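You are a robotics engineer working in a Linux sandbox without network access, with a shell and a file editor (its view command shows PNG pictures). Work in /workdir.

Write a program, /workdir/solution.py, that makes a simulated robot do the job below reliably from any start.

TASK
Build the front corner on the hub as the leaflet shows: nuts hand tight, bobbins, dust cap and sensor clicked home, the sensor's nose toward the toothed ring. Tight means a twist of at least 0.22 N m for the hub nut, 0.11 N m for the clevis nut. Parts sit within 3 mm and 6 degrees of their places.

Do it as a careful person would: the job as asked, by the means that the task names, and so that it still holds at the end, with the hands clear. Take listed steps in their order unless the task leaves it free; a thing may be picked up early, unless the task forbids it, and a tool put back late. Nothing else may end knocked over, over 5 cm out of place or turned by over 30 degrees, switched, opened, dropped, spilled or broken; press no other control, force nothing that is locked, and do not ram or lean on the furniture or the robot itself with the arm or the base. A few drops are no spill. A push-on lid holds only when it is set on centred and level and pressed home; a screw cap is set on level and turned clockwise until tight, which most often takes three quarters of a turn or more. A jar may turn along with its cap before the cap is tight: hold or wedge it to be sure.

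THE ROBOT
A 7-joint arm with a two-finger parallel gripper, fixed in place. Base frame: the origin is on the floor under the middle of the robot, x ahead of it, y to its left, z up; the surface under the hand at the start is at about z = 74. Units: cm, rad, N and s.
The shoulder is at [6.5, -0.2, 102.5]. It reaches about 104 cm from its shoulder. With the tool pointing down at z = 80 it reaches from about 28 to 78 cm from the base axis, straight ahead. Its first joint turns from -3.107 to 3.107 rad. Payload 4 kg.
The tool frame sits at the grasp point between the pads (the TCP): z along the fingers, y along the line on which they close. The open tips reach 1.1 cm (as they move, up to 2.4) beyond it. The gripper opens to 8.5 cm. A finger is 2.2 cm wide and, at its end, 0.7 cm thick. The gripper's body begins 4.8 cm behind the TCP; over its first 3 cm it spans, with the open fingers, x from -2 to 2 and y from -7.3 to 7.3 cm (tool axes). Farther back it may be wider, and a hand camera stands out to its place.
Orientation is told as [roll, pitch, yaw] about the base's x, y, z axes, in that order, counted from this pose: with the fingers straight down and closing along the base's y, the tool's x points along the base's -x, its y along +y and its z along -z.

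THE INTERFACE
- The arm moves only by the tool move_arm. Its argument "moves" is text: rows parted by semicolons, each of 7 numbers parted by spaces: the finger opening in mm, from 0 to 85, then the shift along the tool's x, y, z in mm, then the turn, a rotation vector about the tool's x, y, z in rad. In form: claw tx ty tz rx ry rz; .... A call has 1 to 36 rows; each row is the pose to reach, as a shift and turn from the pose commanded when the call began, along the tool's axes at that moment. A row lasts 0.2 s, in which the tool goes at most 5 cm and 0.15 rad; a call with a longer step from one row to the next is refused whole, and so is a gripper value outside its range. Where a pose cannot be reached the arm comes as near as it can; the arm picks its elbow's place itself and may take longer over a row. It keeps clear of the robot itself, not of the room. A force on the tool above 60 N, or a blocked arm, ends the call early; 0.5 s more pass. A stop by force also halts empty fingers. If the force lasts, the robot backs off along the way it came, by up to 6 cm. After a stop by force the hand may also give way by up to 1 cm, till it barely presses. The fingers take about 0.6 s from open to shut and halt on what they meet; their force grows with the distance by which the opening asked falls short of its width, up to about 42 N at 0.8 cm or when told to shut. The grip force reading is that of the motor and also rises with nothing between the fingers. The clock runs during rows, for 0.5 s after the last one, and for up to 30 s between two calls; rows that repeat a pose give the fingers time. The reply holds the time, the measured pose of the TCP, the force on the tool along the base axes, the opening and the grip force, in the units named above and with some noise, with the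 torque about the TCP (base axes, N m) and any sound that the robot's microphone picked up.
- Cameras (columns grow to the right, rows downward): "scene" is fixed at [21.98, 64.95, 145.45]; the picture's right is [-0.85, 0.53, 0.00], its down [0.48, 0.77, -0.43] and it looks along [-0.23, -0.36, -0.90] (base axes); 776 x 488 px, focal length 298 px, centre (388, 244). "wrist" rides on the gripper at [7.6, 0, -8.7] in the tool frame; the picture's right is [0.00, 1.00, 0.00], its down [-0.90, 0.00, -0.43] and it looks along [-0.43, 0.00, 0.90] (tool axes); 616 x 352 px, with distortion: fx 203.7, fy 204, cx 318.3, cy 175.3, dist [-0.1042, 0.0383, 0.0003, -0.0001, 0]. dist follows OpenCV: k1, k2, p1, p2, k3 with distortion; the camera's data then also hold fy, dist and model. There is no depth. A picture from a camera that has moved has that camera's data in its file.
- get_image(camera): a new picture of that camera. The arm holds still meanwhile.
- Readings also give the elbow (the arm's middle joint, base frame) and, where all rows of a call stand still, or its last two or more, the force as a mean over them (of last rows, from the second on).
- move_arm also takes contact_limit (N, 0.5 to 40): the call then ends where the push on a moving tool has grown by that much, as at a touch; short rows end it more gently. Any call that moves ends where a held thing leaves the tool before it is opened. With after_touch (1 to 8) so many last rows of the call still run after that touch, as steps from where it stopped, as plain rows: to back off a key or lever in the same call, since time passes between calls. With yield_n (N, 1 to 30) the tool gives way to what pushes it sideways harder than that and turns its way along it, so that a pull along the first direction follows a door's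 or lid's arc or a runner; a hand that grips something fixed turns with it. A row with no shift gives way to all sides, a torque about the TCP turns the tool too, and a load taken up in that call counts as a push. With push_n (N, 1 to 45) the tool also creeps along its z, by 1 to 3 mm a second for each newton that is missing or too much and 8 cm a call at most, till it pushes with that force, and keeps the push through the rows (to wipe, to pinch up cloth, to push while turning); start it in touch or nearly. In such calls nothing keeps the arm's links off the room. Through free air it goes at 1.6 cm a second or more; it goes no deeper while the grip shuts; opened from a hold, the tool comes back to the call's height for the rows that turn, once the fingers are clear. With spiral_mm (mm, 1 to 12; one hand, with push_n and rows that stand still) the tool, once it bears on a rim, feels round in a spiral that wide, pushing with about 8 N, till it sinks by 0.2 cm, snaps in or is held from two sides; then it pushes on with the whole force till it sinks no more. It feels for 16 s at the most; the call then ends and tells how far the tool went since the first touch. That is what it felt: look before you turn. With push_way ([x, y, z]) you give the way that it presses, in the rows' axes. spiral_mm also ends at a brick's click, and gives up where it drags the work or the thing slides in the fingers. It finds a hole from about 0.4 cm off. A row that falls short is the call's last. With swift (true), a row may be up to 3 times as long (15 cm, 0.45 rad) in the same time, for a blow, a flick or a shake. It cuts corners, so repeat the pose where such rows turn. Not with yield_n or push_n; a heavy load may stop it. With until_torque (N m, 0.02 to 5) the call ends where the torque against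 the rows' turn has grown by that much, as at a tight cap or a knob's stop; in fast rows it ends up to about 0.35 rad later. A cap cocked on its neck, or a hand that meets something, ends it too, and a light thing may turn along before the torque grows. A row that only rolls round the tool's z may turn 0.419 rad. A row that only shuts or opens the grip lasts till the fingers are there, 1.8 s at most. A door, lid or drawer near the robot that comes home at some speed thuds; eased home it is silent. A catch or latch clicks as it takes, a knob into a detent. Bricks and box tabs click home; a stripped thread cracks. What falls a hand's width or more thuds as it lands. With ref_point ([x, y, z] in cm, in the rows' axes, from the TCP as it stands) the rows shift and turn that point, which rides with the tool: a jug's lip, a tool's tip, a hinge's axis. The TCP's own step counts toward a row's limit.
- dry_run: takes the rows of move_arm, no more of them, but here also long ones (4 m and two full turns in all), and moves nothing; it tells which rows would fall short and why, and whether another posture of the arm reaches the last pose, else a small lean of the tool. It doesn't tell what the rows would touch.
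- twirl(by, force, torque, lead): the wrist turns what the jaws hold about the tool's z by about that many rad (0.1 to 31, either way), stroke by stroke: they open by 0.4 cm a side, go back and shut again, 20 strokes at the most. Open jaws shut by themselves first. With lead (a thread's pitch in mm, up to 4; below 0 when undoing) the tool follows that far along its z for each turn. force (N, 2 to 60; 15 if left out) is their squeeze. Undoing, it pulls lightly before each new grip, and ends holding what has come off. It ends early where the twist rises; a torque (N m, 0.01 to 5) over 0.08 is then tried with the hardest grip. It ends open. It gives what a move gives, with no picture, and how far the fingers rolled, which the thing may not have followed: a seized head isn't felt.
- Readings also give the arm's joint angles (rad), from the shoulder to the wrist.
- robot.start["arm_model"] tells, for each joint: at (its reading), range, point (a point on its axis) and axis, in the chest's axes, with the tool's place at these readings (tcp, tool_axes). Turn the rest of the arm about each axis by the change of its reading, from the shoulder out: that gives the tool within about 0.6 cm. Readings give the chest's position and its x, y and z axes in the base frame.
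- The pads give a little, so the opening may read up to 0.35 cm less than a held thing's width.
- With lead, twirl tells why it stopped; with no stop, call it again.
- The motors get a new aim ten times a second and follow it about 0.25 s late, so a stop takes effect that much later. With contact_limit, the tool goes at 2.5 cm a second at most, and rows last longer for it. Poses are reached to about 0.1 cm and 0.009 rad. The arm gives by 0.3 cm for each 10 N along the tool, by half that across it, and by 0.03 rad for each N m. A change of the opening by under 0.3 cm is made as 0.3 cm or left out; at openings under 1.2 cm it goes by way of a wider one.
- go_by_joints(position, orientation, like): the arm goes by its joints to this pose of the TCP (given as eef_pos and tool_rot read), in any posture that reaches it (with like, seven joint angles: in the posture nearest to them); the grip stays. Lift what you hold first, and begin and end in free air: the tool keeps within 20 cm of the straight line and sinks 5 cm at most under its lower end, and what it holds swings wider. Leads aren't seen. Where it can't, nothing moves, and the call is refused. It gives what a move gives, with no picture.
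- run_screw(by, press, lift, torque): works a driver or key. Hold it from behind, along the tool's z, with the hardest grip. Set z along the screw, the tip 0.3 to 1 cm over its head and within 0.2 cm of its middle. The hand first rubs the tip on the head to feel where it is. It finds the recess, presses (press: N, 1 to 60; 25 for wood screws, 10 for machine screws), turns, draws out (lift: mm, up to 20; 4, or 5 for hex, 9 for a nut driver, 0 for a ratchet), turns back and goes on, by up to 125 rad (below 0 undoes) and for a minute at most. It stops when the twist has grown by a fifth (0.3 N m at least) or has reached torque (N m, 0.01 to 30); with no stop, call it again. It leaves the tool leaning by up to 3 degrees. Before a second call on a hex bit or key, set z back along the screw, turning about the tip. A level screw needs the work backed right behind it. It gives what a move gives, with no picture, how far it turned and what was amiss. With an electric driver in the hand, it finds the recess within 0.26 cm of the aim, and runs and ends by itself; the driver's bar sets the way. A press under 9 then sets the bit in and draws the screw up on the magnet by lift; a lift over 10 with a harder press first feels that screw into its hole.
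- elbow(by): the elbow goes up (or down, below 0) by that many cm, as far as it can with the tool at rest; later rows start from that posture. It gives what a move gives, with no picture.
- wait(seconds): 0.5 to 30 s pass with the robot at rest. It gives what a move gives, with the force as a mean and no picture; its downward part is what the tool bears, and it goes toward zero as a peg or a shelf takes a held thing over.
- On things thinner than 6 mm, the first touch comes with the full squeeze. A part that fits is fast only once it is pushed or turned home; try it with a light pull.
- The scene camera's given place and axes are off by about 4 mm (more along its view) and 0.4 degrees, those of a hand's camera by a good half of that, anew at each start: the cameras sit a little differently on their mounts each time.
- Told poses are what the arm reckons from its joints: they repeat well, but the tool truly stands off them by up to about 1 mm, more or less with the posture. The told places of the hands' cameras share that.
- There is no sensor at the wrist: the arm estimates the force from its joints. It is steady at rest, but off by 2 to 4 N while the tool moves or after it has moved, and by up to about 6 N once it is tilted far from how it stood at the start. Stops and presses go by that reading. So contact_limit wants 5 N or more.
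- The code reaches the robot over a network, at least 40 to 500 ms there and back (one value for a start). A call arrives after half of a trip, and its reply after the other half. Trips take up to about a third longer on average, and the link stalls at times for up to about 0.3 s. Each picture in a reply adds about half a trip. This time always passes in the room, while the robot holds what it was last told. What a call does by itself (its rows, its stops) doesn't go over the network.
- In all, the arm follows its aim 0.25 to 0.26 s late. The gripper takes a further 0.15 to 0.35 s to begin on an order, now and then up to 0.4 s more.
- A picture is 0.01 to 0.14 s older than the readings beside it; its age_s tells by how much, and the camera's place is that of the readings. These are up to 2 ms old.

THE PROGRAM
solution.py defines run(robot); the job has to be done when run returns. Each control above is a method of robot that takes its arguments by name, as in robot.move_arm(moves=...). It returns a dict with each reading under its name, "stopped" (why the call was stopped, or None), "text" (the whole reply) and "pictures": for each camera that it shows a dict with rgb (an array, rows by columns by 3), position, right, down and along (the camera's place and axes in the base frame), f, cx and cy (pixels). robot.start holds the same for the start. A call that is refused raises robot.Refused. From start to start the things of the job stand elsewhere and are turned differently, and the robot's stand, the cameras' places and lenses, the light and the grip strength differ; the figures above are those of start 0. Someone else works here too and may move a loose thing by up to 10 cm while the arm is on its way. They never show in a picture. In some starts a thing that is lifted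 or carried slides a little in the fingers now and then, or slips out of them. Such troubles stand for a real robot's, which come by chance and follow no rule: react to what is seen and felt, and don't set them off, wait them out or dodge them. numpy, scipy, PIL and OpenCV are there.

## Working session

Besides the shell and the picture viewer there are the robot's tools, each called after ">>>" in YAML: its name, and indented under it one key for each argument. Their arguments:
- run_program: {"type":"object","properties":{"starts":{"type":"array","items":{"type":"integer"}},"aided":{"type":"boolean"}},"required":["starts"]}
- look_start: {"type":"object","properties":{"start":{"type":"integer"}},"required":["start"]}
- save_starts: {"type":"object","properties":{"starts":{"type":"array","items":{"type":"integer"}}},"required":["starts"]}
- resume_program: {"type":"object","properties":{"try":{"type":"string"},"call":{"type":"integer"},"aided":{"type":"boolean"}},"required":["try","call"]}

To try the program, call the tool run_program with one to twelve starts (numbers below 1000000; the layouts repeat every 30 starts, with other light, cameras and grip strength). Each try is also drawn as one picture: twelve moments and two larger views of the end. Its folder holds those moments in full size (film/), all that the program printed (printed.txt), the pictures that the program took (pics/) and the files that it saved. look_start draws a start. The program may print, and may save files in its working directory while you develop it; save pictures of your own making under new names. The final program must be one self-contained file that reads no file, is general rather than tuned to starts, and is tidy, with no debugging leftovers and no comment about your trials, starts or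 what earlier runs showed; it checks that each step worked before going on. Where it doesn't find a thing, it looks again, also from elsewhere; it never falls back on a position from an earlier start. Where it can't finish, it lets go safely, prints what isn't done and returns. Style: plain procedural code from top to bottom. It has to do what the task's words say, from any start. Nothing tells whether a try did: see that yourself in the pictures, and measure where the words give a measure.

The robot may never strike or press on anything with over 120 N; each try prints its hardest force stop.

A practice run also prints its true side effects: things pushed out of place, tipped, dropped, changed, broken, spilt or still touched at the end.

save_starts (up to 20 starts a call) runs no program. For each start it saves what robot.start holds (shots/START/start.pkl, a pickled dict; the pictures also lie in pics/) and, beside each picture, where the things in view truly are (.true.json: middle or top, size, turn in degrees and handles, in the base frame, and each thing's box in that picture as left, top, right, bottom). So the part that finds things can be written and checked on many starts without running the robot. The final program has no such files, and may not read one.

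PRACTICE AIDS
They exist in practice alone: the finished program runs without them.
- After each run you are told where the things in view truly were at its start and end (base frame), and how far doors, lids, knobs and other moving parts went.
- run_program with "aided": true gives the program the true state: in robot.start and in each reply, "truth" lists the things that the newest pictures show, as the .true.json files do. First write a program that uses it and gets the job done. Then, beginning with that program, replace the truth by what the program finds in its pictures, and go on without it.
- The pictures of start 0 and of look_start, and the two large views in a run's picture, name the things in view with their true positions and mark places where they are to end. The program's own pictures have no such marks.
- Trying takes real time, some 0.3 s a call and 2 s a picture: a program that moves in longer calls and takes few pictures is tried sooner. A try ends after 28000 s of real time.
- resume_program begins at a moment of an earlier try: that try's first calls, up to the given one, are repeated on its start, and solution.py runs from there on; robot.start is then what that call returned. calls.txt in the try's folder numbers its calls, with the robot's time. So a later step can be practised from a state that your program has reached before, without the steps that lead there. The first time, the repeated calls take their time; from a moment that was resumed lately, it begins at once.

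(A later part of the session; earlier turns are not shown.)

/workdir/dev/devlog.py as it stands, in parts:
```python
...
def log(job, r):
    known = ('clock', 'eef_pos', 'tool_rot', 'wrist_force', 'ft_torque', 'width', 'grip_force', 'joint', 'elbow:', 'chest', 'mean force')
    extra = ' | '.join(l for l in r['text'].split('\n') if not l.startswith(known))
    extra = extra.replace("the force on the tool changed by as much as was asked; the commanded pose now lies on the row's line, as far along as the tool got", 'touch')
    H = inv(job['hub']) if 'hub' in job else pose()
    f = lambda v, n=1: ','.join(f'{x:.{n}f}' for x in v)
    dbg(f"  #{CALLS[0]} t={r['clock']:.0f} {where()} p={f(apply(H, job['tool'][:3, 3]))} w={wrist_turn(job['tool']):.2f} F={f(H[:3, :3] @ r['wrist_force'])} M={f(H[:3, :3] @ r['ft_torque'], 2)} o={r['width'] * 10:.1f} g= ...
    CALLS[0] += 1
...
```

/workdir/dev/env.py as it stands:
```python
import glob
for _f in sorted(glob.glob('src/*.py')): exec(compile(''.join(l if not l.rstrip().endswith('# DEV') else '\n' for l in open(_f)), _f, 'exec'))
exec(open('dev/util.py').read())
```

```bash
cd /workdir && ls -la runs/039_start7 runs/039_start6 | grep -v "^d\|total"; ./R 039_start12; ./R 039_start29; cat dev/f.py dev/m.py
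```

```text
runs/039_start6:
-rw-r--r--  1 agent agent    16799 Jan  1  1970 calls.txt
-rw-r--r--  1 agent agent  1683548 Jan  1  1970 film.png
-rw-r--r--  1 agent agent    82733 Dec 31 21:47 log.txt
-rw-r--r--  1 agent agent      532 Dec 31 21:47 printed.txt
-rw-r--r--  1 agent agent    83844 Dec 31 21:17 solution.py
-rw-r--r--  1 agent agent   176636 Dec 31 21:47 states.pkl
-rw-r--r--  1 agent agent 96733132 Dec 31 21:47 views.pkl

runs/039_start7:
-rw-r--r--  1 agent agent    15345 Jan  1  1970 calls.txt
-rw-r--r--  1 agent agent  1675327 Jan  1  1970 film.png
-rw-r--r--  1 agent agent    80016 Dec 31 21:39 log.txt
-rw-r--r--  1 agent agent      515 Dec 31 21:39 printed.txt
-rw-r--r--  1 agent agent    83844 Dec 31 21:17 solution.py
-rw-r--r--  1 agent agent 38613145 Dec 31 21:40 views.pkl
##### runs/039_start12
0 brake disc: h h h h h =0.98(0.1 0.4 -1.1) yaw-0.001 
1 bobbin: #50 !! FORCED drop at [-353 -126 79.] #64 examine bobbin 1.12 at [-354 -125 13.] [-0 0 1.] over 4.2 H0.87[-0.8 1.6 27 4] (0.86 -0.2) L-0.3 T1.8 snap T0.4 =1.0(-0.0 -0.2 -1.4) 
2 bobbin: #91 !! FORCED drop at [-318 -103 99.] #105 examine bobbin 1.07 at [-375 -117 22.] [-0 0 1.] over 12.9 H0.94[-1.6 1.8 8 -1] (0.95 -0.6) L-0.2 T1.9 snap T0.5 =1.0(-0.1 -0.3 -1.5) 
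3 bobbin: #133 !! FORCED drop at [-397 -167 98.] #147 examine bobbin 1.13 at [-397 -167 13.] [-0 0 1.] over 4.3 h H0.81[-2.3 2.3 -46 0] (0.86 0.2) L0.4 T1.9 snap T0.5 =1.0(0.1 -0.3 -1.1) 
4 bobbin: #178 !! FORCED drop at [ 1 -57 99.] =0.23c0.28(0.0 1.1 3.9) #198 examine bobbin 0.81 at [ 13 -56 56.] [0.9 0.44 0 ] over 47.1 #198 retrieve 7.1 tilt 0.0 wrist 0.39 width 18.4 #205 lay tilt 0.0 wrist 0.0 [166 -68 9.] 0.0 #220 examine bobbin 0.82 at [174 -71 9.] [ 0.96 -0.27 -0 ] over -0.3 #220 retrieve 0.9 tilt -0.45 wrist -1.54 width 19 H1.0[-0.6 1.4 7 7] (1.0 0.1) #227 lay tilt 1.12 wrist -1.38 [-160 -84 0.] 1.0 H0.98[-1.7 1.8 0 0] (0.99 -0.6) L0.2 T2.1 snap T0.9 =1.0(-0.2 0.1 -0.9) 
5 bobbin: #258 !! FORCED drop at [-58 21 100.] =0.22c0.0(-1.1 1.4 3.7) #278 examine bobbin 0.86 at [-146 -26 -0.] [-0 0 1.] over -9.3 #316 <stopped in row 10: the arm was blocked; the commanded pose is now the > #316 !! the arm was stopped on its way =0.19c0.0(-0.1 0.8 5.1) #336 examine bobbin 0.85 at [-146 -26 0.] [-0 0 1.] over -9.2 #342 examine bobbin 1.11 at [-355 -168 14.] [-0 0 1.] over 4.4 H0.94[-1.2 1.5 19 5] (0.96 -0.6) L-0.1 T1.8 snap T0.4 =0.94(0.1 0.3 0.7) 
6 bobbin: #372 examine bobbin 0.84 at [-146 -26 -0.] [-0 0 1.] over -9.4 #414 examine bobbin 0.96 at [-146 -26 -0.] [-0 0 1.] over -9.4 #414 !! no bobbin is to be seen #429 examine bobbin 0.84 at [-146 -27 0.] [-0 0 1.] over -9.0 #465 !! no bobbin is to be seen #469 skipped 
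7 seal ring: #476 !! FORCED drop at [-183 -165 89.] #490 examine seal ring 1.14 at [-180 -77 3.] [-0 0 1.] over 0.9 h L-3.4 =0.98c0.17(0.6 -0.2 -3.0) 
8 bearing:
507 504 real 896
##### runs/039_start29
0 brake disc: #30 !! the brake disc slipped out of the fingers #44 examine brake disc 1.1 at [-267 31 18.] [0.03 0 1 ] over 12.6 h h h =0.96(-0.7 -0.2 -1.5) yaw-0.002 
1 bobbin: #67 !! FORCED drop at [-234 -79 99.] #81 examine bobbin 0.87 at [-303 -71 0.] [0 0 1.] over -9.1 #105 examine bobbin 0.92 at [-303 -71 9.] [ 0.01 0.02 -1 ] over -0.5 #105 retrieve 15.9 tilt -0.45 wrist 1.97 width 19 #113 lay tilt 1.14 wrist -1.4 [ -93 -165 12.] 0.0 #128 examine bobbin 0.85 at [ -86 -158 9.] [ 0.83 0.56 -0 ] over 0.2 #128 retrieve 0.9 tilt -0.45 wrist -1.33 width 19 h #135 lay tilt 1.12 wrist -1.4 [ -84 -160 -0.] 1.0 H0.93[-1.4 1.1 7 1] (0.94 -0.8) L0.5 T1.5 snap T0.1 =0.97(-0.1 0.2 -0.1) 
2 bobbin: #169 !! FORCED drop at [-310 -132 93.] #183 examine bobbin 1.14 at [-307 -166 13.] [0 0 1.] over 3.9 h L0.0 T1.9 snap T0.4 =1.0(0.1 0.0 -0.1) 
3 bobbin: #216 !! FORCED drop at [-346 -153 92.] #230 examine bobbin 1.15 at [-346 -153 13.] [0 0 1.] over 4.1 h L0.3 T1.7 snap T0.1 =0.96(0.1 -0.3 -0.1) 
4 bobbin: c0.41 #251 !! the bobbin is not where it was seen #266 examine bobbin 0.92 at [-268 -181 22.] [ 0.16 -0 -0.99] over 11.9 #266 retrieve 14.3 tilt -0.45 wrist -1.94 width 19 #273 lay tilt 0.97 wrist -1.4 [ -94 -165 11.] -0.0 #288 examine bobbin 0.84 at [ -81 -154 9.] [-0.82 -0.58 0 ] over -0.2 #288 retrieve 1.2 tilt -0.45 wrist 1.79 width 19 h #296 lay tilt 1.12 wrist -1.36 [ -84 -160 -0.] 1.0 #308 !! FORCED drop at [-28 -91 100.] #322 examine bobbin 0.92 at [ -92 -101 1.] [0 0 1.] over -8.6 #328 examine bobbin 1.11 at [-252 -142 14.] [0 0 1.] over 4.3 h L0.3 T1.7 snap T0.4 =1.0(-0.1 -0.0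 0.1) 
5 bobbin: c0.33 #349 !! the bobbin is not where it was seen #364 examine bobbin 0.87 at [-274 -130 22.] [ 0.29 -0.96 0 ] over 13.3 #364 retrieve 7.0 tilt 0.0 wrist -0.36 width 19 #371 lay tilt 0.0 wrist -1.4 [ -10 -138 9.] 0.0 #386 examine bobbin 0.82 at [ -18 -142 9.] [-0.91 -0.42 -0 ] over 0.3 #386 retrieve 1.2 tilt -0.45 wrist 1.74 width 19 #390 !! the fingers met something on their way to the bobbin #404 examine bobbin 0.82 at [ -18 -142 9.] [-0.9 -0.44 0 ] over 0.3 #404 retrieve 7.0 tilt 0.0 wrist 0.21 width 18.4 #411 lay tilt 0.0 wrist 0.0 [ -16 -143 9.] 0.0 #426 examine bobbin 0.82 at [ -24 -144 9.] [-0.97 -0.26 0 ] over 0.1 #426 retrieve 0.9 tilt -0.45 wrist 1.55 width 19 #430 !! the fingers met something on their way to the bobbin #444 examine bobbin 0.81 at [ -25 -144 9.] [-0.96 -0.28 0 ] over 0.1 #444 retrieve 7.0 tilt 0.0 wrist 0.03 width 18.4 #451 lay tilt 0.0 wrist 0.0 [ -16 -143 9.] -0.0 #466 examine bobbin 0.79 at [ -24 -145 9.] [-0.96 -0.29 -0 ] over 0.1 #466 retrieve 7.8 tilt 0.0 wrist -1.55 width 19 #473 lay tilt -0.0 wrist -1.4 [ -10 -138 9.] 0.0 #488 examine bobbin 0.81 at [ -18 -142 9.] [-0.9 -0.43 -0 ] over 0.2 #488 retrieve 8.0 tilt 0.0 wrist 1.76 width 19 #492 !! the fingers met something on their way to the bobbin #506 examine bobbin 0.82 at [ -18 -142 9.] [-0.9 -0.43 -0 ] over -0.0 #506 retrieve 9.7 tilt 0.3 wrist 0.21 width 18.4 #513 lay tilt 0.0 wrist 0.0 [ -16 -143 9.] -0.0 #528 examine bobbin 0.83 at [ -24 -145 9.] [-0.96 -0.28 0 ] over 0.2 #528 retrieve 9.9 tilt 0.3 wrist 0.03 width 18.4 #535 lay tilt 0.0 wrist 0.0 [ -16 -143 9.] 0.0 #550 examine bobbin 0.82 at [ -24 -146 9.] [-0.96 -0.27 0 ] over 0.2 #550 retrieve 7.8 tilt 0.0 wrist 1.58 width 19 #554 !! the fingers met something on their way to the bobbin #568 examine bobbin 0.83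 at [ -24 -146 10.] [-0.97 -0.26 0 ] over 0.8 #568 retrieve 10.6 tilt 1.15 wrist -1.61 width 19 H0.85[-1.0 1.0 -16 184] (0.85 -0.2) #575 lay tilt -0.42 wrist 0.04 [ -95 -181 -0.] 1.0 #577 !! the bobbin slipped out of the fingers #580 skipped 
6 bobbin: #581 !! the bobbin is not where it was seen #596 examine bobbin 0.84 at [-101 -172 9.] [-0.5 0.76 0.42] over -0.4 #596 retrieve -2.0 tilt 0.0 wrist 0.16 width 19 H0.97[0.5 1.4 50 8] (0.99 0.6) #603 lay tilt 1.14 wrist -1.36 [ -86 -161 -0.] 1.0 #615 !! FORCED drop at [ 49 -29 101.] =0.95(-0.0 -0.2 1.9) T1.7 snap T0.4 =1.0(-0.1 0.2 0.1) 
7 seal ring: #639 !! FORCED drop at [-10 -6 178.] =0.3c0.25(0.1 0.1 50.8) #659 examine seal ring 0.12 at [ 4 -2 127.] [ 0.85 -0.52 -0 ] over 102.1 #665 examine seal ring 0.15 at [-1 2 79.] [-0.29 0.96 0 ] over 54.0 #683 examine seal ring -0.41 at [ 218 -149 -20.] [-0.17 0.98 -0 ] over -44.9 #689 examine seal ring 0.98 at [-59 -33 56.] [-0.22 -0.1 0.97] over 47.5 h h L-4.1 =0.97c0.14(1.1 0.0 0.6) lean0.026 
8 bearing:
708 705 real 1384
# python dev/f.py run cols idx... : fits drawn on the pictures
exec(open('dev/env.py').read())
import os; os.path.exists('view/a.jpg') and os.remove('view/a.jpg')
V = loadviews(sys.argv[1]); ims = []; cols = int(sys.argv[2]); W = 1800 // max(cols, 2)
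for i in [int(a) for a in sys.argv[3:]] or [i for i, v in enumerate(V) if v['fits']]:
    v = V[i]; items = [(MODELS.get(k, HUB), T) for k, T in v['fits']]
    im = overlay(v, items, None if items else W / 500, (W, W * 2 // 3))
    cv2.putText(im, f"{i} {v['tag']}", (4, 14), 0, 0.45, (0, 255, 255), 1, cv2.LINE_AA); ims.append(im)
sheet(ims, cols)
# python dev/m.py cols scale run:idx[:x0,y0,x1,y1] ... : pictures of several runs
exec(open('dev/env.py').read())
C={}; ims=[]; sc=float(sys.argv[2])
for a in sys.argv[3:]:
    r,i,*b=a.split(':'); C[r]=C.get(r) or pickle.load(open(rundir(r)+'/views.pkl','rb')); v=C[r][int(i)]
    im=cv2.imdecode(v['image'],-1)[:,:,::-1]; k=sc
    if b: x0,y0,x1,y1=map(int,b[0].split(',')); im=im[y0:y1,x0:x1]; k=min(616*sc/(x1-x0),352*sc/(y1-y0))
    im=cv2.resize(im,None,fx=k,fy=k,interpolation=cv2.INTER_CUBIC).copy()
    cv2.putText(im,f"{r} {i} {v['tag']}",(4,14),0,0.45,(0,255,255),1,cv2.LINE_AA); ims.append(im)
sheet(ims,int(sys.argv[1]))
```

```bash
cd /workdir && free -m | head -2; G() { awk -v a=$2 -v b=$3 '{ if (match($0,/ t=[0-9]+/)) t=substr($0,RSTART+3,RLENGTH-3)+0; if (t>=a && t<=b) print }' runs/$1/log.txt | cut -c1-${4:-170}; }; declare -f G > dev/G.sh; G 039_start6 92 104; echo; G 039_start6 196 202; echo; G 039_start29 386 392; echo; G 039_start12 308 320;  echo; G 039_start29 572 578; echo; G 039_start29 21 31; G 039_start29 44 53
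```

```text
               total        used        free      shared  buff/cache   available
Mem:            3984         255        3807          13          92        3729
  #28 t=92 lower<take p=-261.0,46.3,34.1 w=-0.37 F=1.6,-0.4,-1.1 M=0.24,0.25,0.13 o=42.9 g=0 q=0.5,0.9,-0.5,1.2,-0.1 
    miss [ 0.32  0.2  -0.73 -0.08  2.56  0.08]
  #29 t=94 set_claw<close_on p=-260.9,46.6,34.9 w=-0.37 F=2.2,-0.5,-1.3 M=0.28,0.36,0.22 o=34.3 g=36 q=0.5,0.9,-0.5,1.2,-0.1 
  #30 t=102 drive<travel p=36.7,-63.9,85.0 w=-0.88 F=-0.8,-0.6,-6.1 M=-0.13,-0.28,0.20 o=34.3 g=37 q=0.7,1.5,-0.6,1.0,-0.4 
  #31 picture 12 line_up<put_on
    held brake disc 0.96 [ 0.2  -0.16 -0.04 -4.07  4.09  0.66] [ -0.46 -72.91  19.58]
      closely 0.96 [ 0.2  -0.16 -0.03 -3.99  4.09  0.69]
    base 1.0 [ 0.17 -0.08 -0.31  0.78]
    off [ -0.51  -0.37  11.9  -19.81   3.94  -7.39]
  #32 t=104 drive<move p=37.5,-62.8,71.6 w=-0.87 F=-0.8,0.2,-6.3 M=-0.43,-0.49,0.08 o=34.3 g=36 q=0.7,1.5,-0.7,1.0,-0.3 
    miss [ 0.48  0.31 -0.04 -0.26 -0.29 -0.46]

  #77 t=197 drive<travel p=207.8,127.2,86.5 w=0.14 F=2.8,0.4,1.3 M=-0.03,0.34,0.10 o=85.3 g=0 q=0.5,0.3,-0.5,1.4,0.2 
  #78 picture 31 look_around<search
      edges 0.81 [ 0.84 -0.55  0.04]
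NOTE examine bobbin 0.83 at [110. 183.   8.] [ 0.82 -0.57 -0.  ] over -0.5
    plan bobbin inf lean None
NOTE retrieve 9.8 tilt 0.3 wrist -0.4 width 18.4
  #79 t=202 drive<travel p=96.0,164.6,84.1 w=-0.41 F=1.6,-0.3,-0.5 M=0.18,0.11,0.08 o=34.8 g=0 q=0.7,0.7,-0.6,1.1,-0.2 

  #190 t=390 drive<travel p=-47.8,-28.3,101.0 w=-0.50 F=2.5,0.4,0.1 M=-0.09,0.46,0.05 o=18.8 g=37 q=1.1,1.2,-0.9,1.4,0.0 
  #191 picture 61 line_up<put_on
    held bobbin 0.9 [-0.41  0.1   0.67 -1.61  0.62  0.08] [-0.43  0.1  36.89]
      closely 0.9 [-0.03  0.07  0.12 -0.13  0.52  0.1 ]
    base 0.98 [-0.04 -0.11 -0.39  0.64]
    off [-0.06 -0.68 15.02  6.04 -0.97  3.52]
  #192 t=392 drive<move p=-48.9,-27.8,85.6 w=-0.51 F=2.5,0.6,1.2 M=-0.15,0.44,0.03 o=18.8 g=37 q=1.1,1.2,-0.9,1.3,0.0 
    miss [ 0.55  0.13 -0.39 -1.99 -4.   -3.52]

  #177 t=308 set_claw<close_on p=-311.9,-127.1,39.5 w=-0.71 F=0.4,-0.3,1.1 M=-0.06,0.23,0.06 o=18.9 g=30 q=0.0,1.5,-0.1,0.8,-0.7 
  #178 t=311 travel<put_on p=0.9,-57.2,99.2 w=0.44 F=0.8,-0.6,1.0 M=-0.21,0.10,0.11 o=24.4 g=0 q=-0.1,1.7,0.1,0.8,0.4 
SETBACK FORCED drop at [  1. -57.  99.]
  #179 picture 50 do_step
  #180 t=313 set_claw<regroup p=0.7,-57.4,99.0 w=0.44 F=1.0,-0.6,1.0 M=-0.20,0.13,0.09 o=32.4 g=0 q=-0.1,1.7,0.1,0.8,0.4 
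  #181 t=315 drive<move p=0.3,-57.2,128.8 w=0.43 F=0.6,-0.1,-0.2 M=0.01,0.15,-0.18 o=32.4 g=0 q=-0.1,1.6,0.1,0.9,0.4 
  #182 t=317 drive<travel p=-103.6,-98.6,115.4 w=-0.23 F=1.5,0.9,-0.3 M=-0.11,0.33,0.13 o=85.1 g=0 q=-0.0,1.7,0.0,0.8,-0.2 
  #183 picture 51 look_around<search
  #184 t=320 drive<travel p=7.0,-138.1,115.3 w=-0.00 F=-0.4,-0.5,0.2 M=-0.18,0.06,0.01 o=85.1 g=0 q=-0.0,1.9,0.0,0.7,-0.0 
  #185 picture 52 look_around<search

  #294 t=574 drive<move p=-115.5,-178.0,84.4 w=1.73 F=3.5,3.0,-1.7 M=-0.31,0.43,-0.08 o=19.3 g=38 q=0.5,1.7,0.2,0.8,1.4 

  #6 t=21 drive<move p=57.9,17.0,178.4 w=1.79 F=0.9,-0.2,1.0 M=0.09,0.20,-0.02 o=85.1 g=0 q=-0.7,0.9,0.5,1.4,1.5 
  #7 picture 2 circle_hub<prepare
  #8 t=26 drive<move p=14.1,-88.1,176.7 w=-0.00 F=0.7,0.9,-1.0 M=-0.05,0.20,0.17 o=85.1 g=0 q=-0.1,2.0,0.1,0.2,-0.1 
  #9 picture 3 circle_hub<prepare
  #10 t=28 drive<move p=8.2,-50.5,178.6 w=0.00 F=1.5,-1.0,-1.4 M=0.25,0.27,-0.07 o=85.1 g=0 q=-0.1,1.2,0.1,1.2,-0.1 
  #11 picture 4 circle_hub<prepare
hub [679.94 101.05 740.57] -90.15 mount [-0.01 -1.39 -3.29  3.29 -2.56 -0.5 ] [ 0.   -0.44 -0.01 -1.05 -1.83 -0.03 -0.07] [0.99 0.99 0.99 1.   1.  ]
  #12 t=28 calibrate<prepare p=10.2,-53.5,175.2 w=0.00 F=1.5,-1.0,-1.4 M=0.25,0.27,-0.07 o=85.1 g=0 q=-0.1,1.2,0.1,1.2,-0.1 
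  #20 t=46 drive<move p=49.9,49.5,219.0 w=-0.08 F=1.8,0.4,-1.6 M=0.24,0.32,0.24 o=85.1 g=0 q=0.1,1.4,-0.0,0.7,-0.1 
  #21 picture 9 survey<prepare
  #22 t=49 drive<move p=-280.0,49.0,217.4 w=-0.52 F=1.2,1.6,-1.1 M=-0.14,0.30,0.06 o=85.1 g=0 q=0.2,0.7,0.1,1.1,-0.6 
  #23 picture 10 survey<prepare
hub [680.16 101.03 740.04] -89.89 mount [-0.02 -1.17 -3.25  3.84 -1.31 -4.1 ] [ 0.    0.43 -0.27 -1.06 -1.32 -0.62  0.34] [0.99 0.99 0.99 1.   1.   1.   0.93 1.   1.  ]
  #24 t=49 calibrate<prepare p=-279.8,50.2,217.3 w=-0.52 F=1.2,1.6,-1.1 M=-0.14,0.30,0.06 o=85.1 g=0 q=0.2,0.7,0.1,1.1,-0.6 
brake disc [(0.87, -319, 32), (0.25, -319, 32)]
upright [(0.81, 280, 113), (0.77, 281, 113), (0.06, -312, 45), (0.05, 435, 101), (0.05, -72, -238), (0.04, -189, 124), (0.03, 558, 201), (0.03, 471, -232)]
bobbin [(1.19, -351, -123), (1.18, -310, -133), (1.17, -270, -143), (1.12, -361, -164), (1.03, -320, -174), (1.02, -280, -184)]
shim [(0.96, 411, 9), (0.61, 410, 9)]
spacer [(0.82, 50, -135)]
hub nut [(0.9, 214, -139), (0.86, 214, -139)]
dust cap [(0.78, 177, -45), (0.71, 177, -45)]
clevis [(0.79, 318, -131), (0.2, 144, -167), (0.14, 288, 106), (0.11, 298, -137), (0.11, 140, -164), (0.06, 304, -245), (0.05, -172, -86), (0.04, -207, -239)]
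seal ring [(0.84, -170, -94), (0.51, -170, -94), (0.39, 140, -176)]
toothed ring [(0.68, 141, -174), (0.35, -171, -94), (0.3, -167, -94), (0.06, 152, -174)]
bearing [(0.78, -199, 150), (0.77, -160, 26), (0.41, -160, 25), (0.28, -161, 25), (0.28, -160, 26)]
sensor [(1.15, 250, -59), (0.92, 249, -59), (0.14, -132, 4), (0.13, -155, -225), (0.13, 232, -71), (0.12, -182, -223), (0.12, 365, -219), (0.11, 270, -221)]
clevis nut [(0.87, 427, -43), (0.81, 428, -42), (0.77, 397, -132), (0.15, 277, -57), (0.13, 239, -85), (0.12, -343, 44), (0.12, -226, -229), (0.11, -351, -100)]
== 0 brake disc: resume at call 23 real 115
    plan brake disc 32.3 lean 0.0
```

```bash
cd /workdir && rm dev/G.sh; cat > G <<'E'
#!/bin/bash
# G run_start firstcall lastcall [width]
awk -v a=$2 -v b=$3 '{ if (match($0,/^  #[0-9]+/)) t=substr($0,4,RLENGTH-3)+0; if (t>=a && t<=b && $0 !~ /picture/) print }' runs/$1/log.txt | sed 's/  */ /g; s/the commanded pose is now the measured one//' | cut -c1-${4:-190}
E
chmod +x G; ./G 039_start6 100 104; echo; ./G 039_start29 387 391; echo; ./G 039_start12 313 316;  echo; ./G 039_start29 573 577; echo; ./G 039_start29 27 30; ./G 039_start29 47 51; grep -n "picture" runs/039_start6/log.txt | grep -E "#(9[5-9]|10[0-5]|19[89]|20[0-3]) "; grep picture runs/039_start29/log.txt | grep -E "#(31|391|578) ";  grep picture runs/039_start12/log.txt | grep -E "#(317) "
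```

```text
 edges 0.79 [0.98 0.18 0. ]
NOTE examine bobbin 0.81 at [-175. -94. 8.] [ 0.98 0.18 -0. ] over -0.9
 plan bobbin inf lean None
NOTE retrieve 0.9 tilt -0.45 wrist -1.59 width 19
 #101 t=252 drive<travel p=-134.1,-87.2,81.4 w=-1.54 F=3.0,-0.0,0.6 M=0.30,0.47,0.05 o=35.1 g=0 q=0.7,1.6,-1.0,1.3,-0.6 
 #102 t=254 drive<move p=-149.2,-89.1,50.3 w=-1.57 F=2.4,-0.4,-0.6 M=0.35,0.47,0.06 o=35.1 g=0 q=0.6,1.6,-1.0,1.2,-0.6 
 #103 t=256 lower<retrieve p=-160.7,-91.2,27.8 w=-1.59 F=3.2,0.2,-0.8 M=0.31,0.58,0.02 o=35.1 g=0 q=0.6,1.6,-1.0,1.2,-0.6 
 miss [-0.54 0.91 0.31 5.45 0.54 0.89]
 #104 t=258 set_claw<close_on p=-160.4,-91.2,27.8 w=-1.59 F=3.2,0.2,-0.9 M=0.29,0.59,0.03 o=0.0 g=27 q=0.6,1.6,-1.0,1.2,-0.6 
SETBACK the fingers did not close well on the bobbin

 edges 0.75 [-0.9 -0.42 -0.06]
NOTE examine bobbin 0.82 at [ -18. -142. 9.] [-0.91 -0.42 -0. ] over 0.3
 plan bobbin inf lean None
NOTE retrieve 1.2 tilt -0.45 wrist 1.74 width 19
 #388 t=739 drive<travel p=14.9,-154.1,83.1 w=0.99 F=3.3,1.0,-1.1 M=-0.15,0.60,-0.00 o=35.6 g=0 q=-1.8,1.5,-1.6,-2.0,3.1 out of reach, approached as far as the arm can: row 9 (row 9: joint 6
 #389 t=740 drive<move p=13.6,-156.2,81.8 w=1.00 F=3.7,1.5,-1.1 M=-0.17,0.70,-0.07 o=35.6 g=0 q=-1.8,1.6,-1.6,-2.0,3.1 out of reach, approached as far as the arm can: row 2 (row 2: joint 6, 
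 #390 t=741 lower<retrieve p=17.9,-155.1,75.1 w=1.00 F=4.6,0.5,-1.4 M=-0.06,0.69,0.12 o=35.6 g=0 q=-1.8,1.6,-1.6,-2.0,3.1 out of reach, approached as far as the arm can: row 2 (row 2: joint 
 miss [ -6.83 -49.59 47.6 209.56 -1.97 -828.28]
SETBACK the fingers met something on their way to the bobbin

 #314 t=530 drive<travel p=111.4,83.2,81.9 w=0.17 F=0.4,-0.9,0.1 M=0.30,-0.10,-0.05 o=84.9 g=0 q=-0.8,1.1,0.7,1.2,-0.2 
 plan bobbin 6.5 lean 0.0
 #316 t=534 drive<travel p=-39.6,13.2,148.9 w=0.06 F=0.1,-1.5,0.0 M=0.28,0.21,0.04 o=35.2 g=0 q=-0.8,1.4,0.8,1.2,-0.6 stops so far: 1 | stopped in row 10: the arm was blocked; 
SETBACK the arm was stopped on its way

 #573 t=1068 set_claw<close_on p=-47.2,-153.0,20.6 w=-1.61 F=3.9,2.9,-4.4 M=-0.06,-0.36,-0.17 o=18.5 g=37 q=-0.4,1.3,-2.0,-1.7,0.4 
 #574 t=1070 drive<move p=-99.5,-167.2,48.6 w=-1.72 F=4.8,3.6,-4.1 M=0.03,-0.24,-0.23 o=18.5 g=38 q=-0.4,1.2,-2.0,-1.8,0.4 
 #575 t=1076 drive<travel p=-100.5,-169.5,78.5 w=0.00 F=2.3,0.5,-1.3 M=-0.01,0.39,-0.13 o=18.5 g=38 q=-1.1,1.1,-2.3,-1.7,2.6 
 held bobbin 0.85 [ -0.98 0.04 0.96 80.19 -16.34 183.53] [ 2.14 0.04 36.28]
 closely 0.85 [-0.16 0.19 0.02 0.65 -2.43 35.22]
NOTE lay tilt -0.42 wrist 0.04 [ -95. -181. -0.] 1.0
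 #577 t=1078 drive<move p=-99.9,-170.0,54.4 w=0.03 F=2.5,0.7,-1.1 M=-0.05,0.46,-0.10 o=0.0 g=30 q=-1.1,1.1,-2.3,-1.7,2.6 stopped in row 4: the held thing left the tool; 
SETBACK the bobbin slipped out of the fingers

 #27 t=86 drive<move p=-276.4,-26.9,61.9 w=-1.51 F=2.4,1.6,-0.4 M=-0.11,0.34,0.01 o=50.4 g=0 q=0.2,0.6,-0.2,1.4,-1.4 
 #28 t=88 lower<take p=-276.7,-26.3,37.5 w=-1.51 F=1.5,-0.0,0.1 M=0.00,0.29,-0.06 o=50.1 g=0 q=0.2,0.6,-0.2,1.3,-1.4 
 miss [ 0.4 -0.33 -2.55 3.54 0.84 -2.29]
 #29 t=90 set_claw<close_on p=-277.0,-26.4,39.4 w=-1.51 F=1.4,-0.0,3.2 M=-0.31,0.09,-0.12 o=34.4 g=37 q=0.2,0.6,-0.2,1.3,-1.4 
 #30 t=93 drive<travel p=-175.8,2.5,89.4 w=-0.71 F=1.2,-0.0,-1.1 M=0.06,0.28,-0.14 o=0.0 g=31 q=0.1,0.7,-0.1,1.3,-0.7 stopped in row 14: the held thing left the tool; 
SETBACK the brake disc slipped out of the fingers
 #47 t=125 drive<move p=-201.7,-2.2,68.1 w=-0.93 F=0.9,1.2,-0.2 M=-0.20,0.16,-0.01 o=50.7 g=0 q=0.1,0.7,-0.1,1.3,-0.9 
 #48 t=126 drive<move p=-201.4,-1.1,55.1 w=-0.92 F=1.2,1.0,0.2 M=-0.19,0.16,-0.07 o=50.7 g=0 q=0.1,0.7,-0.1,1.3,-0.9 
 #49 t=128 lower<take p=-202.3,-1.5,32.4 w=-0.93 F=0.7,0.8,-0.0 M=-0.17,0.18,0.00 o=50.7 g=0 q=0.1,0.7,-0.1,1.2,-0.9 
 miss [ 0.19 0.08 -0.53 0.22 -2.4 -0. ]
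 #50 t=129 set_claw<close_on p=-202.2,-1.5,32.8 w=-0.93 F=1.3,0.6,0.6 M=-0.38,0.28,-0.06 o=34.4 g=38 q=0.1,0.7,-0.1,1.2,-0.9 
 #51 t=136 drive<travel p=36.7,63.5,86.9 w=0.95 F=1.3,-0.1,-5.9 M=0.35,0.10,-0.07 o=34.4 g=38 q=-0.2,0.7,0.1,1.4,0.9 
143:  #96 picture 35 look_around<search
145:  #98 picture 36 look_around<search
147:  #100 picture 37 look_around<search
158:  #105 picture 38 do_step
295:  #199 picture 65 look_around<search
297:  #201 picture 66 look_around<search
299:  #203 picture 67 look_around<search
  #31 picture 12 do_step
  #391 picture 118 do_step
  #578 picture 177 do_step
  #317 picture 99 do_step
```

```bash
cd /workdir && cat dev/m.py | head -1; python3 dev/m.py 3 0.95 039_start6:37 039_start6:38 039_start6:65:200,60,420,260 039_start6:66:200,20,420,220 039_start29:177 039_start12:99; grep -m2 "out of reach" runs/039_start29/log.txt | cut -c100-500; grep -c "out of reach" runs/039*/log.txt; grep -E "^  #" runs/039_start29/log.txt | grep -v picture | awk '{split($0,a,"q="); split(a[2],q,"[, ]"); s=(q[4]<0); if (s!=p) print $1,$2,$3,$4,$5,a[2]; p=s}' | cut -c1-150
```

```text
# python dev/m.py cols scale run:idx[:x0,y0,x1,y1] ... : pictures of several runs
-1.8,1.5,-1.6,-2.0,3.1 out of reach, approached as far as the arm can: row 9 (row 9: joint 6, 7 at its end (1 is at the shoulder); short by 0.7 cm and 0.087 rad)
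.8,1.6,-1.6,-2.0,3.1 out of reach, approached as far as the arm can: row 2 (row 2: joint 6, 7 at its end (1 is at the shoulder); short by 0.8 cm and 0.105 rad)
runs/039_start12/log.txt:0
runs/039_start29/log.txt:10
runs/039_start6/log.txt:13
runs/039_start7/log.txt:0
#112 t=247 drive<travel p=-150.7,-153.5,85.0 w=-0.64 0.7,2.1,-1.1,-0.2,0.0 
#113 t=250 drive<travel p=-99.9,-169.5,65.0 w=-1.40 1.6,1.6,-0.8,1.2,-1.3 
#295 t=580 drive<travel p=-101.3,-170.8,87.0 w=-1.06 -0.1,1.9,-1.8,-1.1,0.4 
```

View /workdir/view/a.jpg

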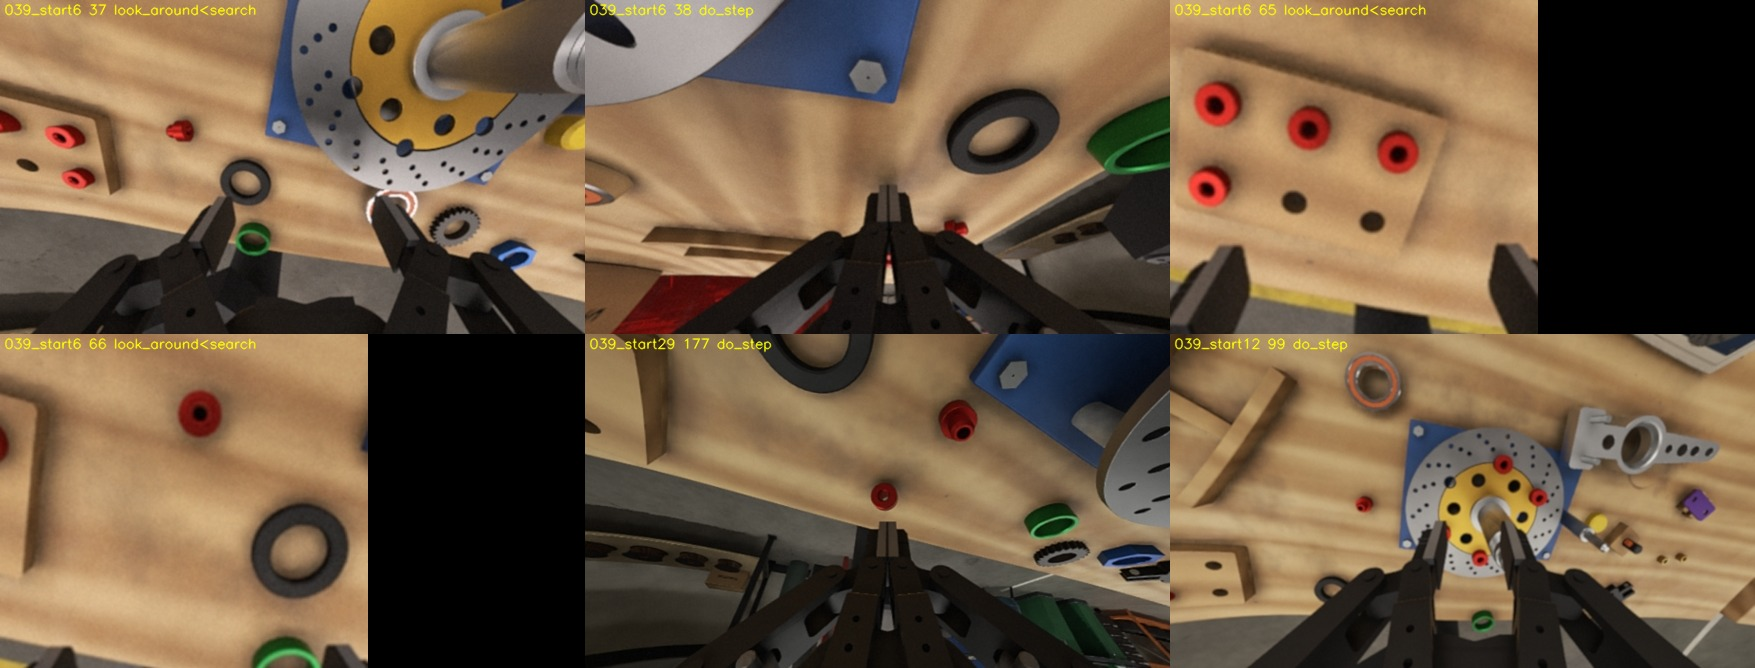

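```bash
cd /workdir && cat > P <<'E'
#!/bin/bash
# P run_start a b : picture numbers between calls
grep picture runs/$1/log.txt | awk -v a=$2 -v b=$3 '{n=substr($1,2)+0; if (n>=a && n<=b) printf "%s=%s:%s ", $1, $3, substr($4,1,8)} END {print ""}'
E
chmod +x P; ./P 039_start29 58 68;  ./P 039_start29 155 171; ./P 039_start29 205 218; ./P 039_start29 248 253;  ./P 039_start29 262 268; ./P 039_start29 345 351; grep "close bobbin" runs/039_start29/log.txt | sed 's/  */ /g' | cut -c1-150; ./G 039_start12 316 319
```

```text
#60=22:inspect< #62=23:look_clo #68=24:do_step 
#162=52:inspect< #164=53:look_clo #170=54:do_step 
#205=63:look_clo #207=64:look_clo #209=65:look_clo #211=66:look_clo #217=67:do_step 
#250=75:inspect< #252=76:look_clo #253=77:do_step 
#263=81:look_aro #265=82:look_aro #267=83:look_aro 
#348=103:inspect< #350=104:look_clo #351=105:do_step 
 close bobbin [(1.19, array([ 0.45, 0.41, -0.24, 0. , 0. , 0. ]))]
 close bobbin [(1.11, array([ 0.2 , 0.2 , -0.31, 0. , 0. , 0.44]))]
 close bobbin [(1.17, array([ 0.5 , 0.27, -0.28, 0. , 0. , -0. ]))]
 close bobbin [(1.1, array([-36.53, -2.9 , -0.36, -0. , -0. , 0. ])), (1.08, array([ 4.11, -16.92, -0.43, -0. , 0. , 0. ]))]
 close bobbin [(1.17, array([27.02, 78.12, 0.42, 0. , 0. , -0. ])), (0.85, array([-0.8 , 0. , -0.09, 0. , 0. , -0. ]))]
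 close bobbin [(1.18, array([ 0.42, 0.3 , -0.08, -0. , 0. , 0. ])), (0.71, array([-27.76, -78.02, -0.27, 0. , -0. , 0. ]))]
 close bobbin [(1.17, array([-0.52, 0.02, -0.08, 0. , -0. , -0. ])), (0.64, array([-28.41, -78.18, -0.43, 0. , -0. , -0. ]))]
 close bobbin [(0.41, array([ 33.1 , -88.42, 0.04, 0. , -0. , -0. ])), (0.32, array([ 25.64, -103.72, -0.03, 0. , -0. , -0. ]))]
 close bobbin [(1.04, array([-0.18, 0.81, -0.38, -0. , 0. , 1.03]))]
 close bobbin [(0.33, array([ 42.4 , -50.07, 0.03, -0. , -0. , 0. ])), (0.11, array([ 37.5 , -60.83, 0.02, -0. , -0. , -0. ]))]
 close bobbin []
 close bobbin [(1.09, array([ 0.39, -0.77, -0.42, 0. , 0. , 0.43])), (1.01, array([60.55, 4.26, -0.77, 0. , 0. , 0.43]))]
 #316 t=534 drive<travel p=-39.6,13.2,148.9 w=0.06 F=0.1,-1.5,0.0 M=0.28,0.21,0.04 o=35.2 g=0 q=-0.8,1.4,0.8,1.2,-0.6 stops so far: 1 | stopped in row 10: the arm was blocked; 
SETBACK the arm was stopped on its way
 #318 t=536 set_claw<regroup p=-33.2,14.5,147.9 w=0.07 F=-0.1,-0.3,0.5 M=-0.04,0.10,0.11 o=43.2 g=0 q=-0.8,1.4,0.8,1.2,-0.6 stops so far: 1
 #319 t=538 drive<move p=-30.8,12.6,177.1 w=0.06 F=-0.6,-0.2,0.4 M=0.04,0.06,-0.09 o=43.2 g=0 q=-0.8,1.4,0.8,1.2,-0.5 stops so far: 1
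```

```bash
cd /workdir && python3 dev/m.py 3 0.95 039_start29:53 039_start29:54 039_start29:63 039_start29:67 039_start29:76 039_start29:82; ./G 039_start29 165 171; ./G 039_start29 184 190; ./G 039_start29 212 217
```

```text
 #165 t=345 drive<move p=-310.8,-133.7,75.9 w=-0.18 F=1.8,-1.1,-0.8 M=0.27,0.35,0.06 o=35.6 g=0 q=0.9,1.0,-0.8,1.3,0.3 
 #166 t=347 drive<move p=-311.9,-132.5,63.1 w=-0.18 F=1.3,1.3,-0.7 M=-0.10,0.26,-0.05 o=35.6 g=0 q=0.9,1.0,-0.8,1.3,0.3 
 #167 t=348 lower<take p=-311.1,-133.2,40.4 w=-0.18 F=2.0,0.9,-1.8 M=-0.10,0.36,0.05 o=35.6 g=0 q=0.9,1.1,-0.8,1.3,0.3 
 miss [-0. -0.12 -0.35 0.53 1.25 0.81]
 #168 t=350 set_claw<close_on p=-311.2,-133.1,40.9 w=-0.18 F=2.0,0.8,-1.6 M=-0.08,0.38,0.05 o=18.8 g=38 q=0.9,1.1,-0.8,1.3,0.3 
 #169 t=352 travel<put_on p=-310.4,-132.4,93.0 w=-0.18 F=2.1,-0.0,-2.2 M=-0.06,0.44,-0.20 o=24.4 g=0 q=0.9,1.0,-0.8,1.3,0.2 
SETBACK FORCED drop at [-310. -132. 93.]
 #171 t=354 set_claw<regroup p=-310.5,-132.5,92.6 w=-0.18 F=2.1,0.1,-2.1 M=-0.06,0.45,-0.19 o=32.5 g=0 q=0.9,1.0,-0.8,1.4,0.2 
 edges 0.98
NOTE examine bobbin 1.14 at [-307. -166. 13.] [0. 0. 1.] over 3.9
 plan bobbin 11.4 lean 0.0
 #185 t=378 drive<travel p=-307.2,-166.7,94.8 w=0.94 F=2.5,0.4,-1.7 M=0.07,0.47,-0.04 o=34.7 g=0 q=0.7,1.2,-0.6,1.2,1.3 
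 #186 t=379 drive<move p=-307.6,-166.6,74.9 w=0.94 F=2.5,0.2,-1.6 M=-0.06,0.46,0.04 o=34.7 g=0 q=0.7,1.2,-0.6,1.2,1.3 
 #187 t=381 drive<move p=-307.3,-166.2,61.6 w=0.94 F=1.5,-0.4,-1.2 M=-0.01,0.29,0.09 o=34.7 g=0 q=0.7,1.2,-0.6,1.2,1.3 
 #188 t=382 lower<take p=-306.9,-166.3,40.0 w=0.94 F=1.8,-0.8,-0.5 M=0.10,0.35,0.19 o=34.7 g=0 q=0.7,1.2,-0.6,1.1,1.3 
 miss [-0.17 -0.26 0.18 -1.76 3.19 0.45]
 #189 t=384 set_claw<close_on p=-307.2,-166.4,40.1 w=0.94 F=1.8,-0.9,-0.5 M=0.11,0.37,0.21 o=18.8 g=37 q=0.7,1.2,-0.6,1.1,1.3 
 #190 t=390 drive<travel p=-47.8,-28.3,101.0 w=-0.50 F=2.5,0.4,0.1 M=-0.09,0.46,0.05 o=18.8 g=37 q=1.1,1.2,-0.9,1.4,0.0 
 #212 t=425 drive<move p=-345.9,-152.7,76.0 w=1.59 F=2.0,-0.6,-0.6 M=0.00,0.36,-0.08 o=27.7 g=0 q=0.5,1.0,-0.5,1.2,1.8 
 #213 t=426 drive<move p=-345.5,-153.3,63.1 w=1.60 F=0.4,0.7,-1.4 M=-0.08,0.21,-0.05 o=27.7 g=0 q=0.5,1.0,-0.5,1.2,1.9 
 #214 t=428 lower<take p=-345.9,-153.3,40.7 w=1.60 F=1.3,1.1,-0.6 M=-0.12,0.17,0.05 o=27.7 g=0 q=0.5,1.0,-0.5,1.2,1.9 
 miss [-0.22 -0.01 -0.22 0.35 -1.68 5.79]
 #215 t=430 set_claw<close_on p=-345.9,-153.3,40.7 w=1.60 F=1.3,1.0,-0.5 M=-0.13,0.16,0.06 o=18.8 g=38 q=0.5,1.0,-0.5,1.2,1.9 
 #216 t=431 travel<put_on p=-345.7,-153.1,91.6 w=1.60 F=1.9,1.1,-1.9 M=-0.17,0.44,-0.09 o=24.4 g=0 q=0.5,1.0,-0.5,1.3,1.8 
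SETBACK FORCED drop at [-346. -153. 92.]
```

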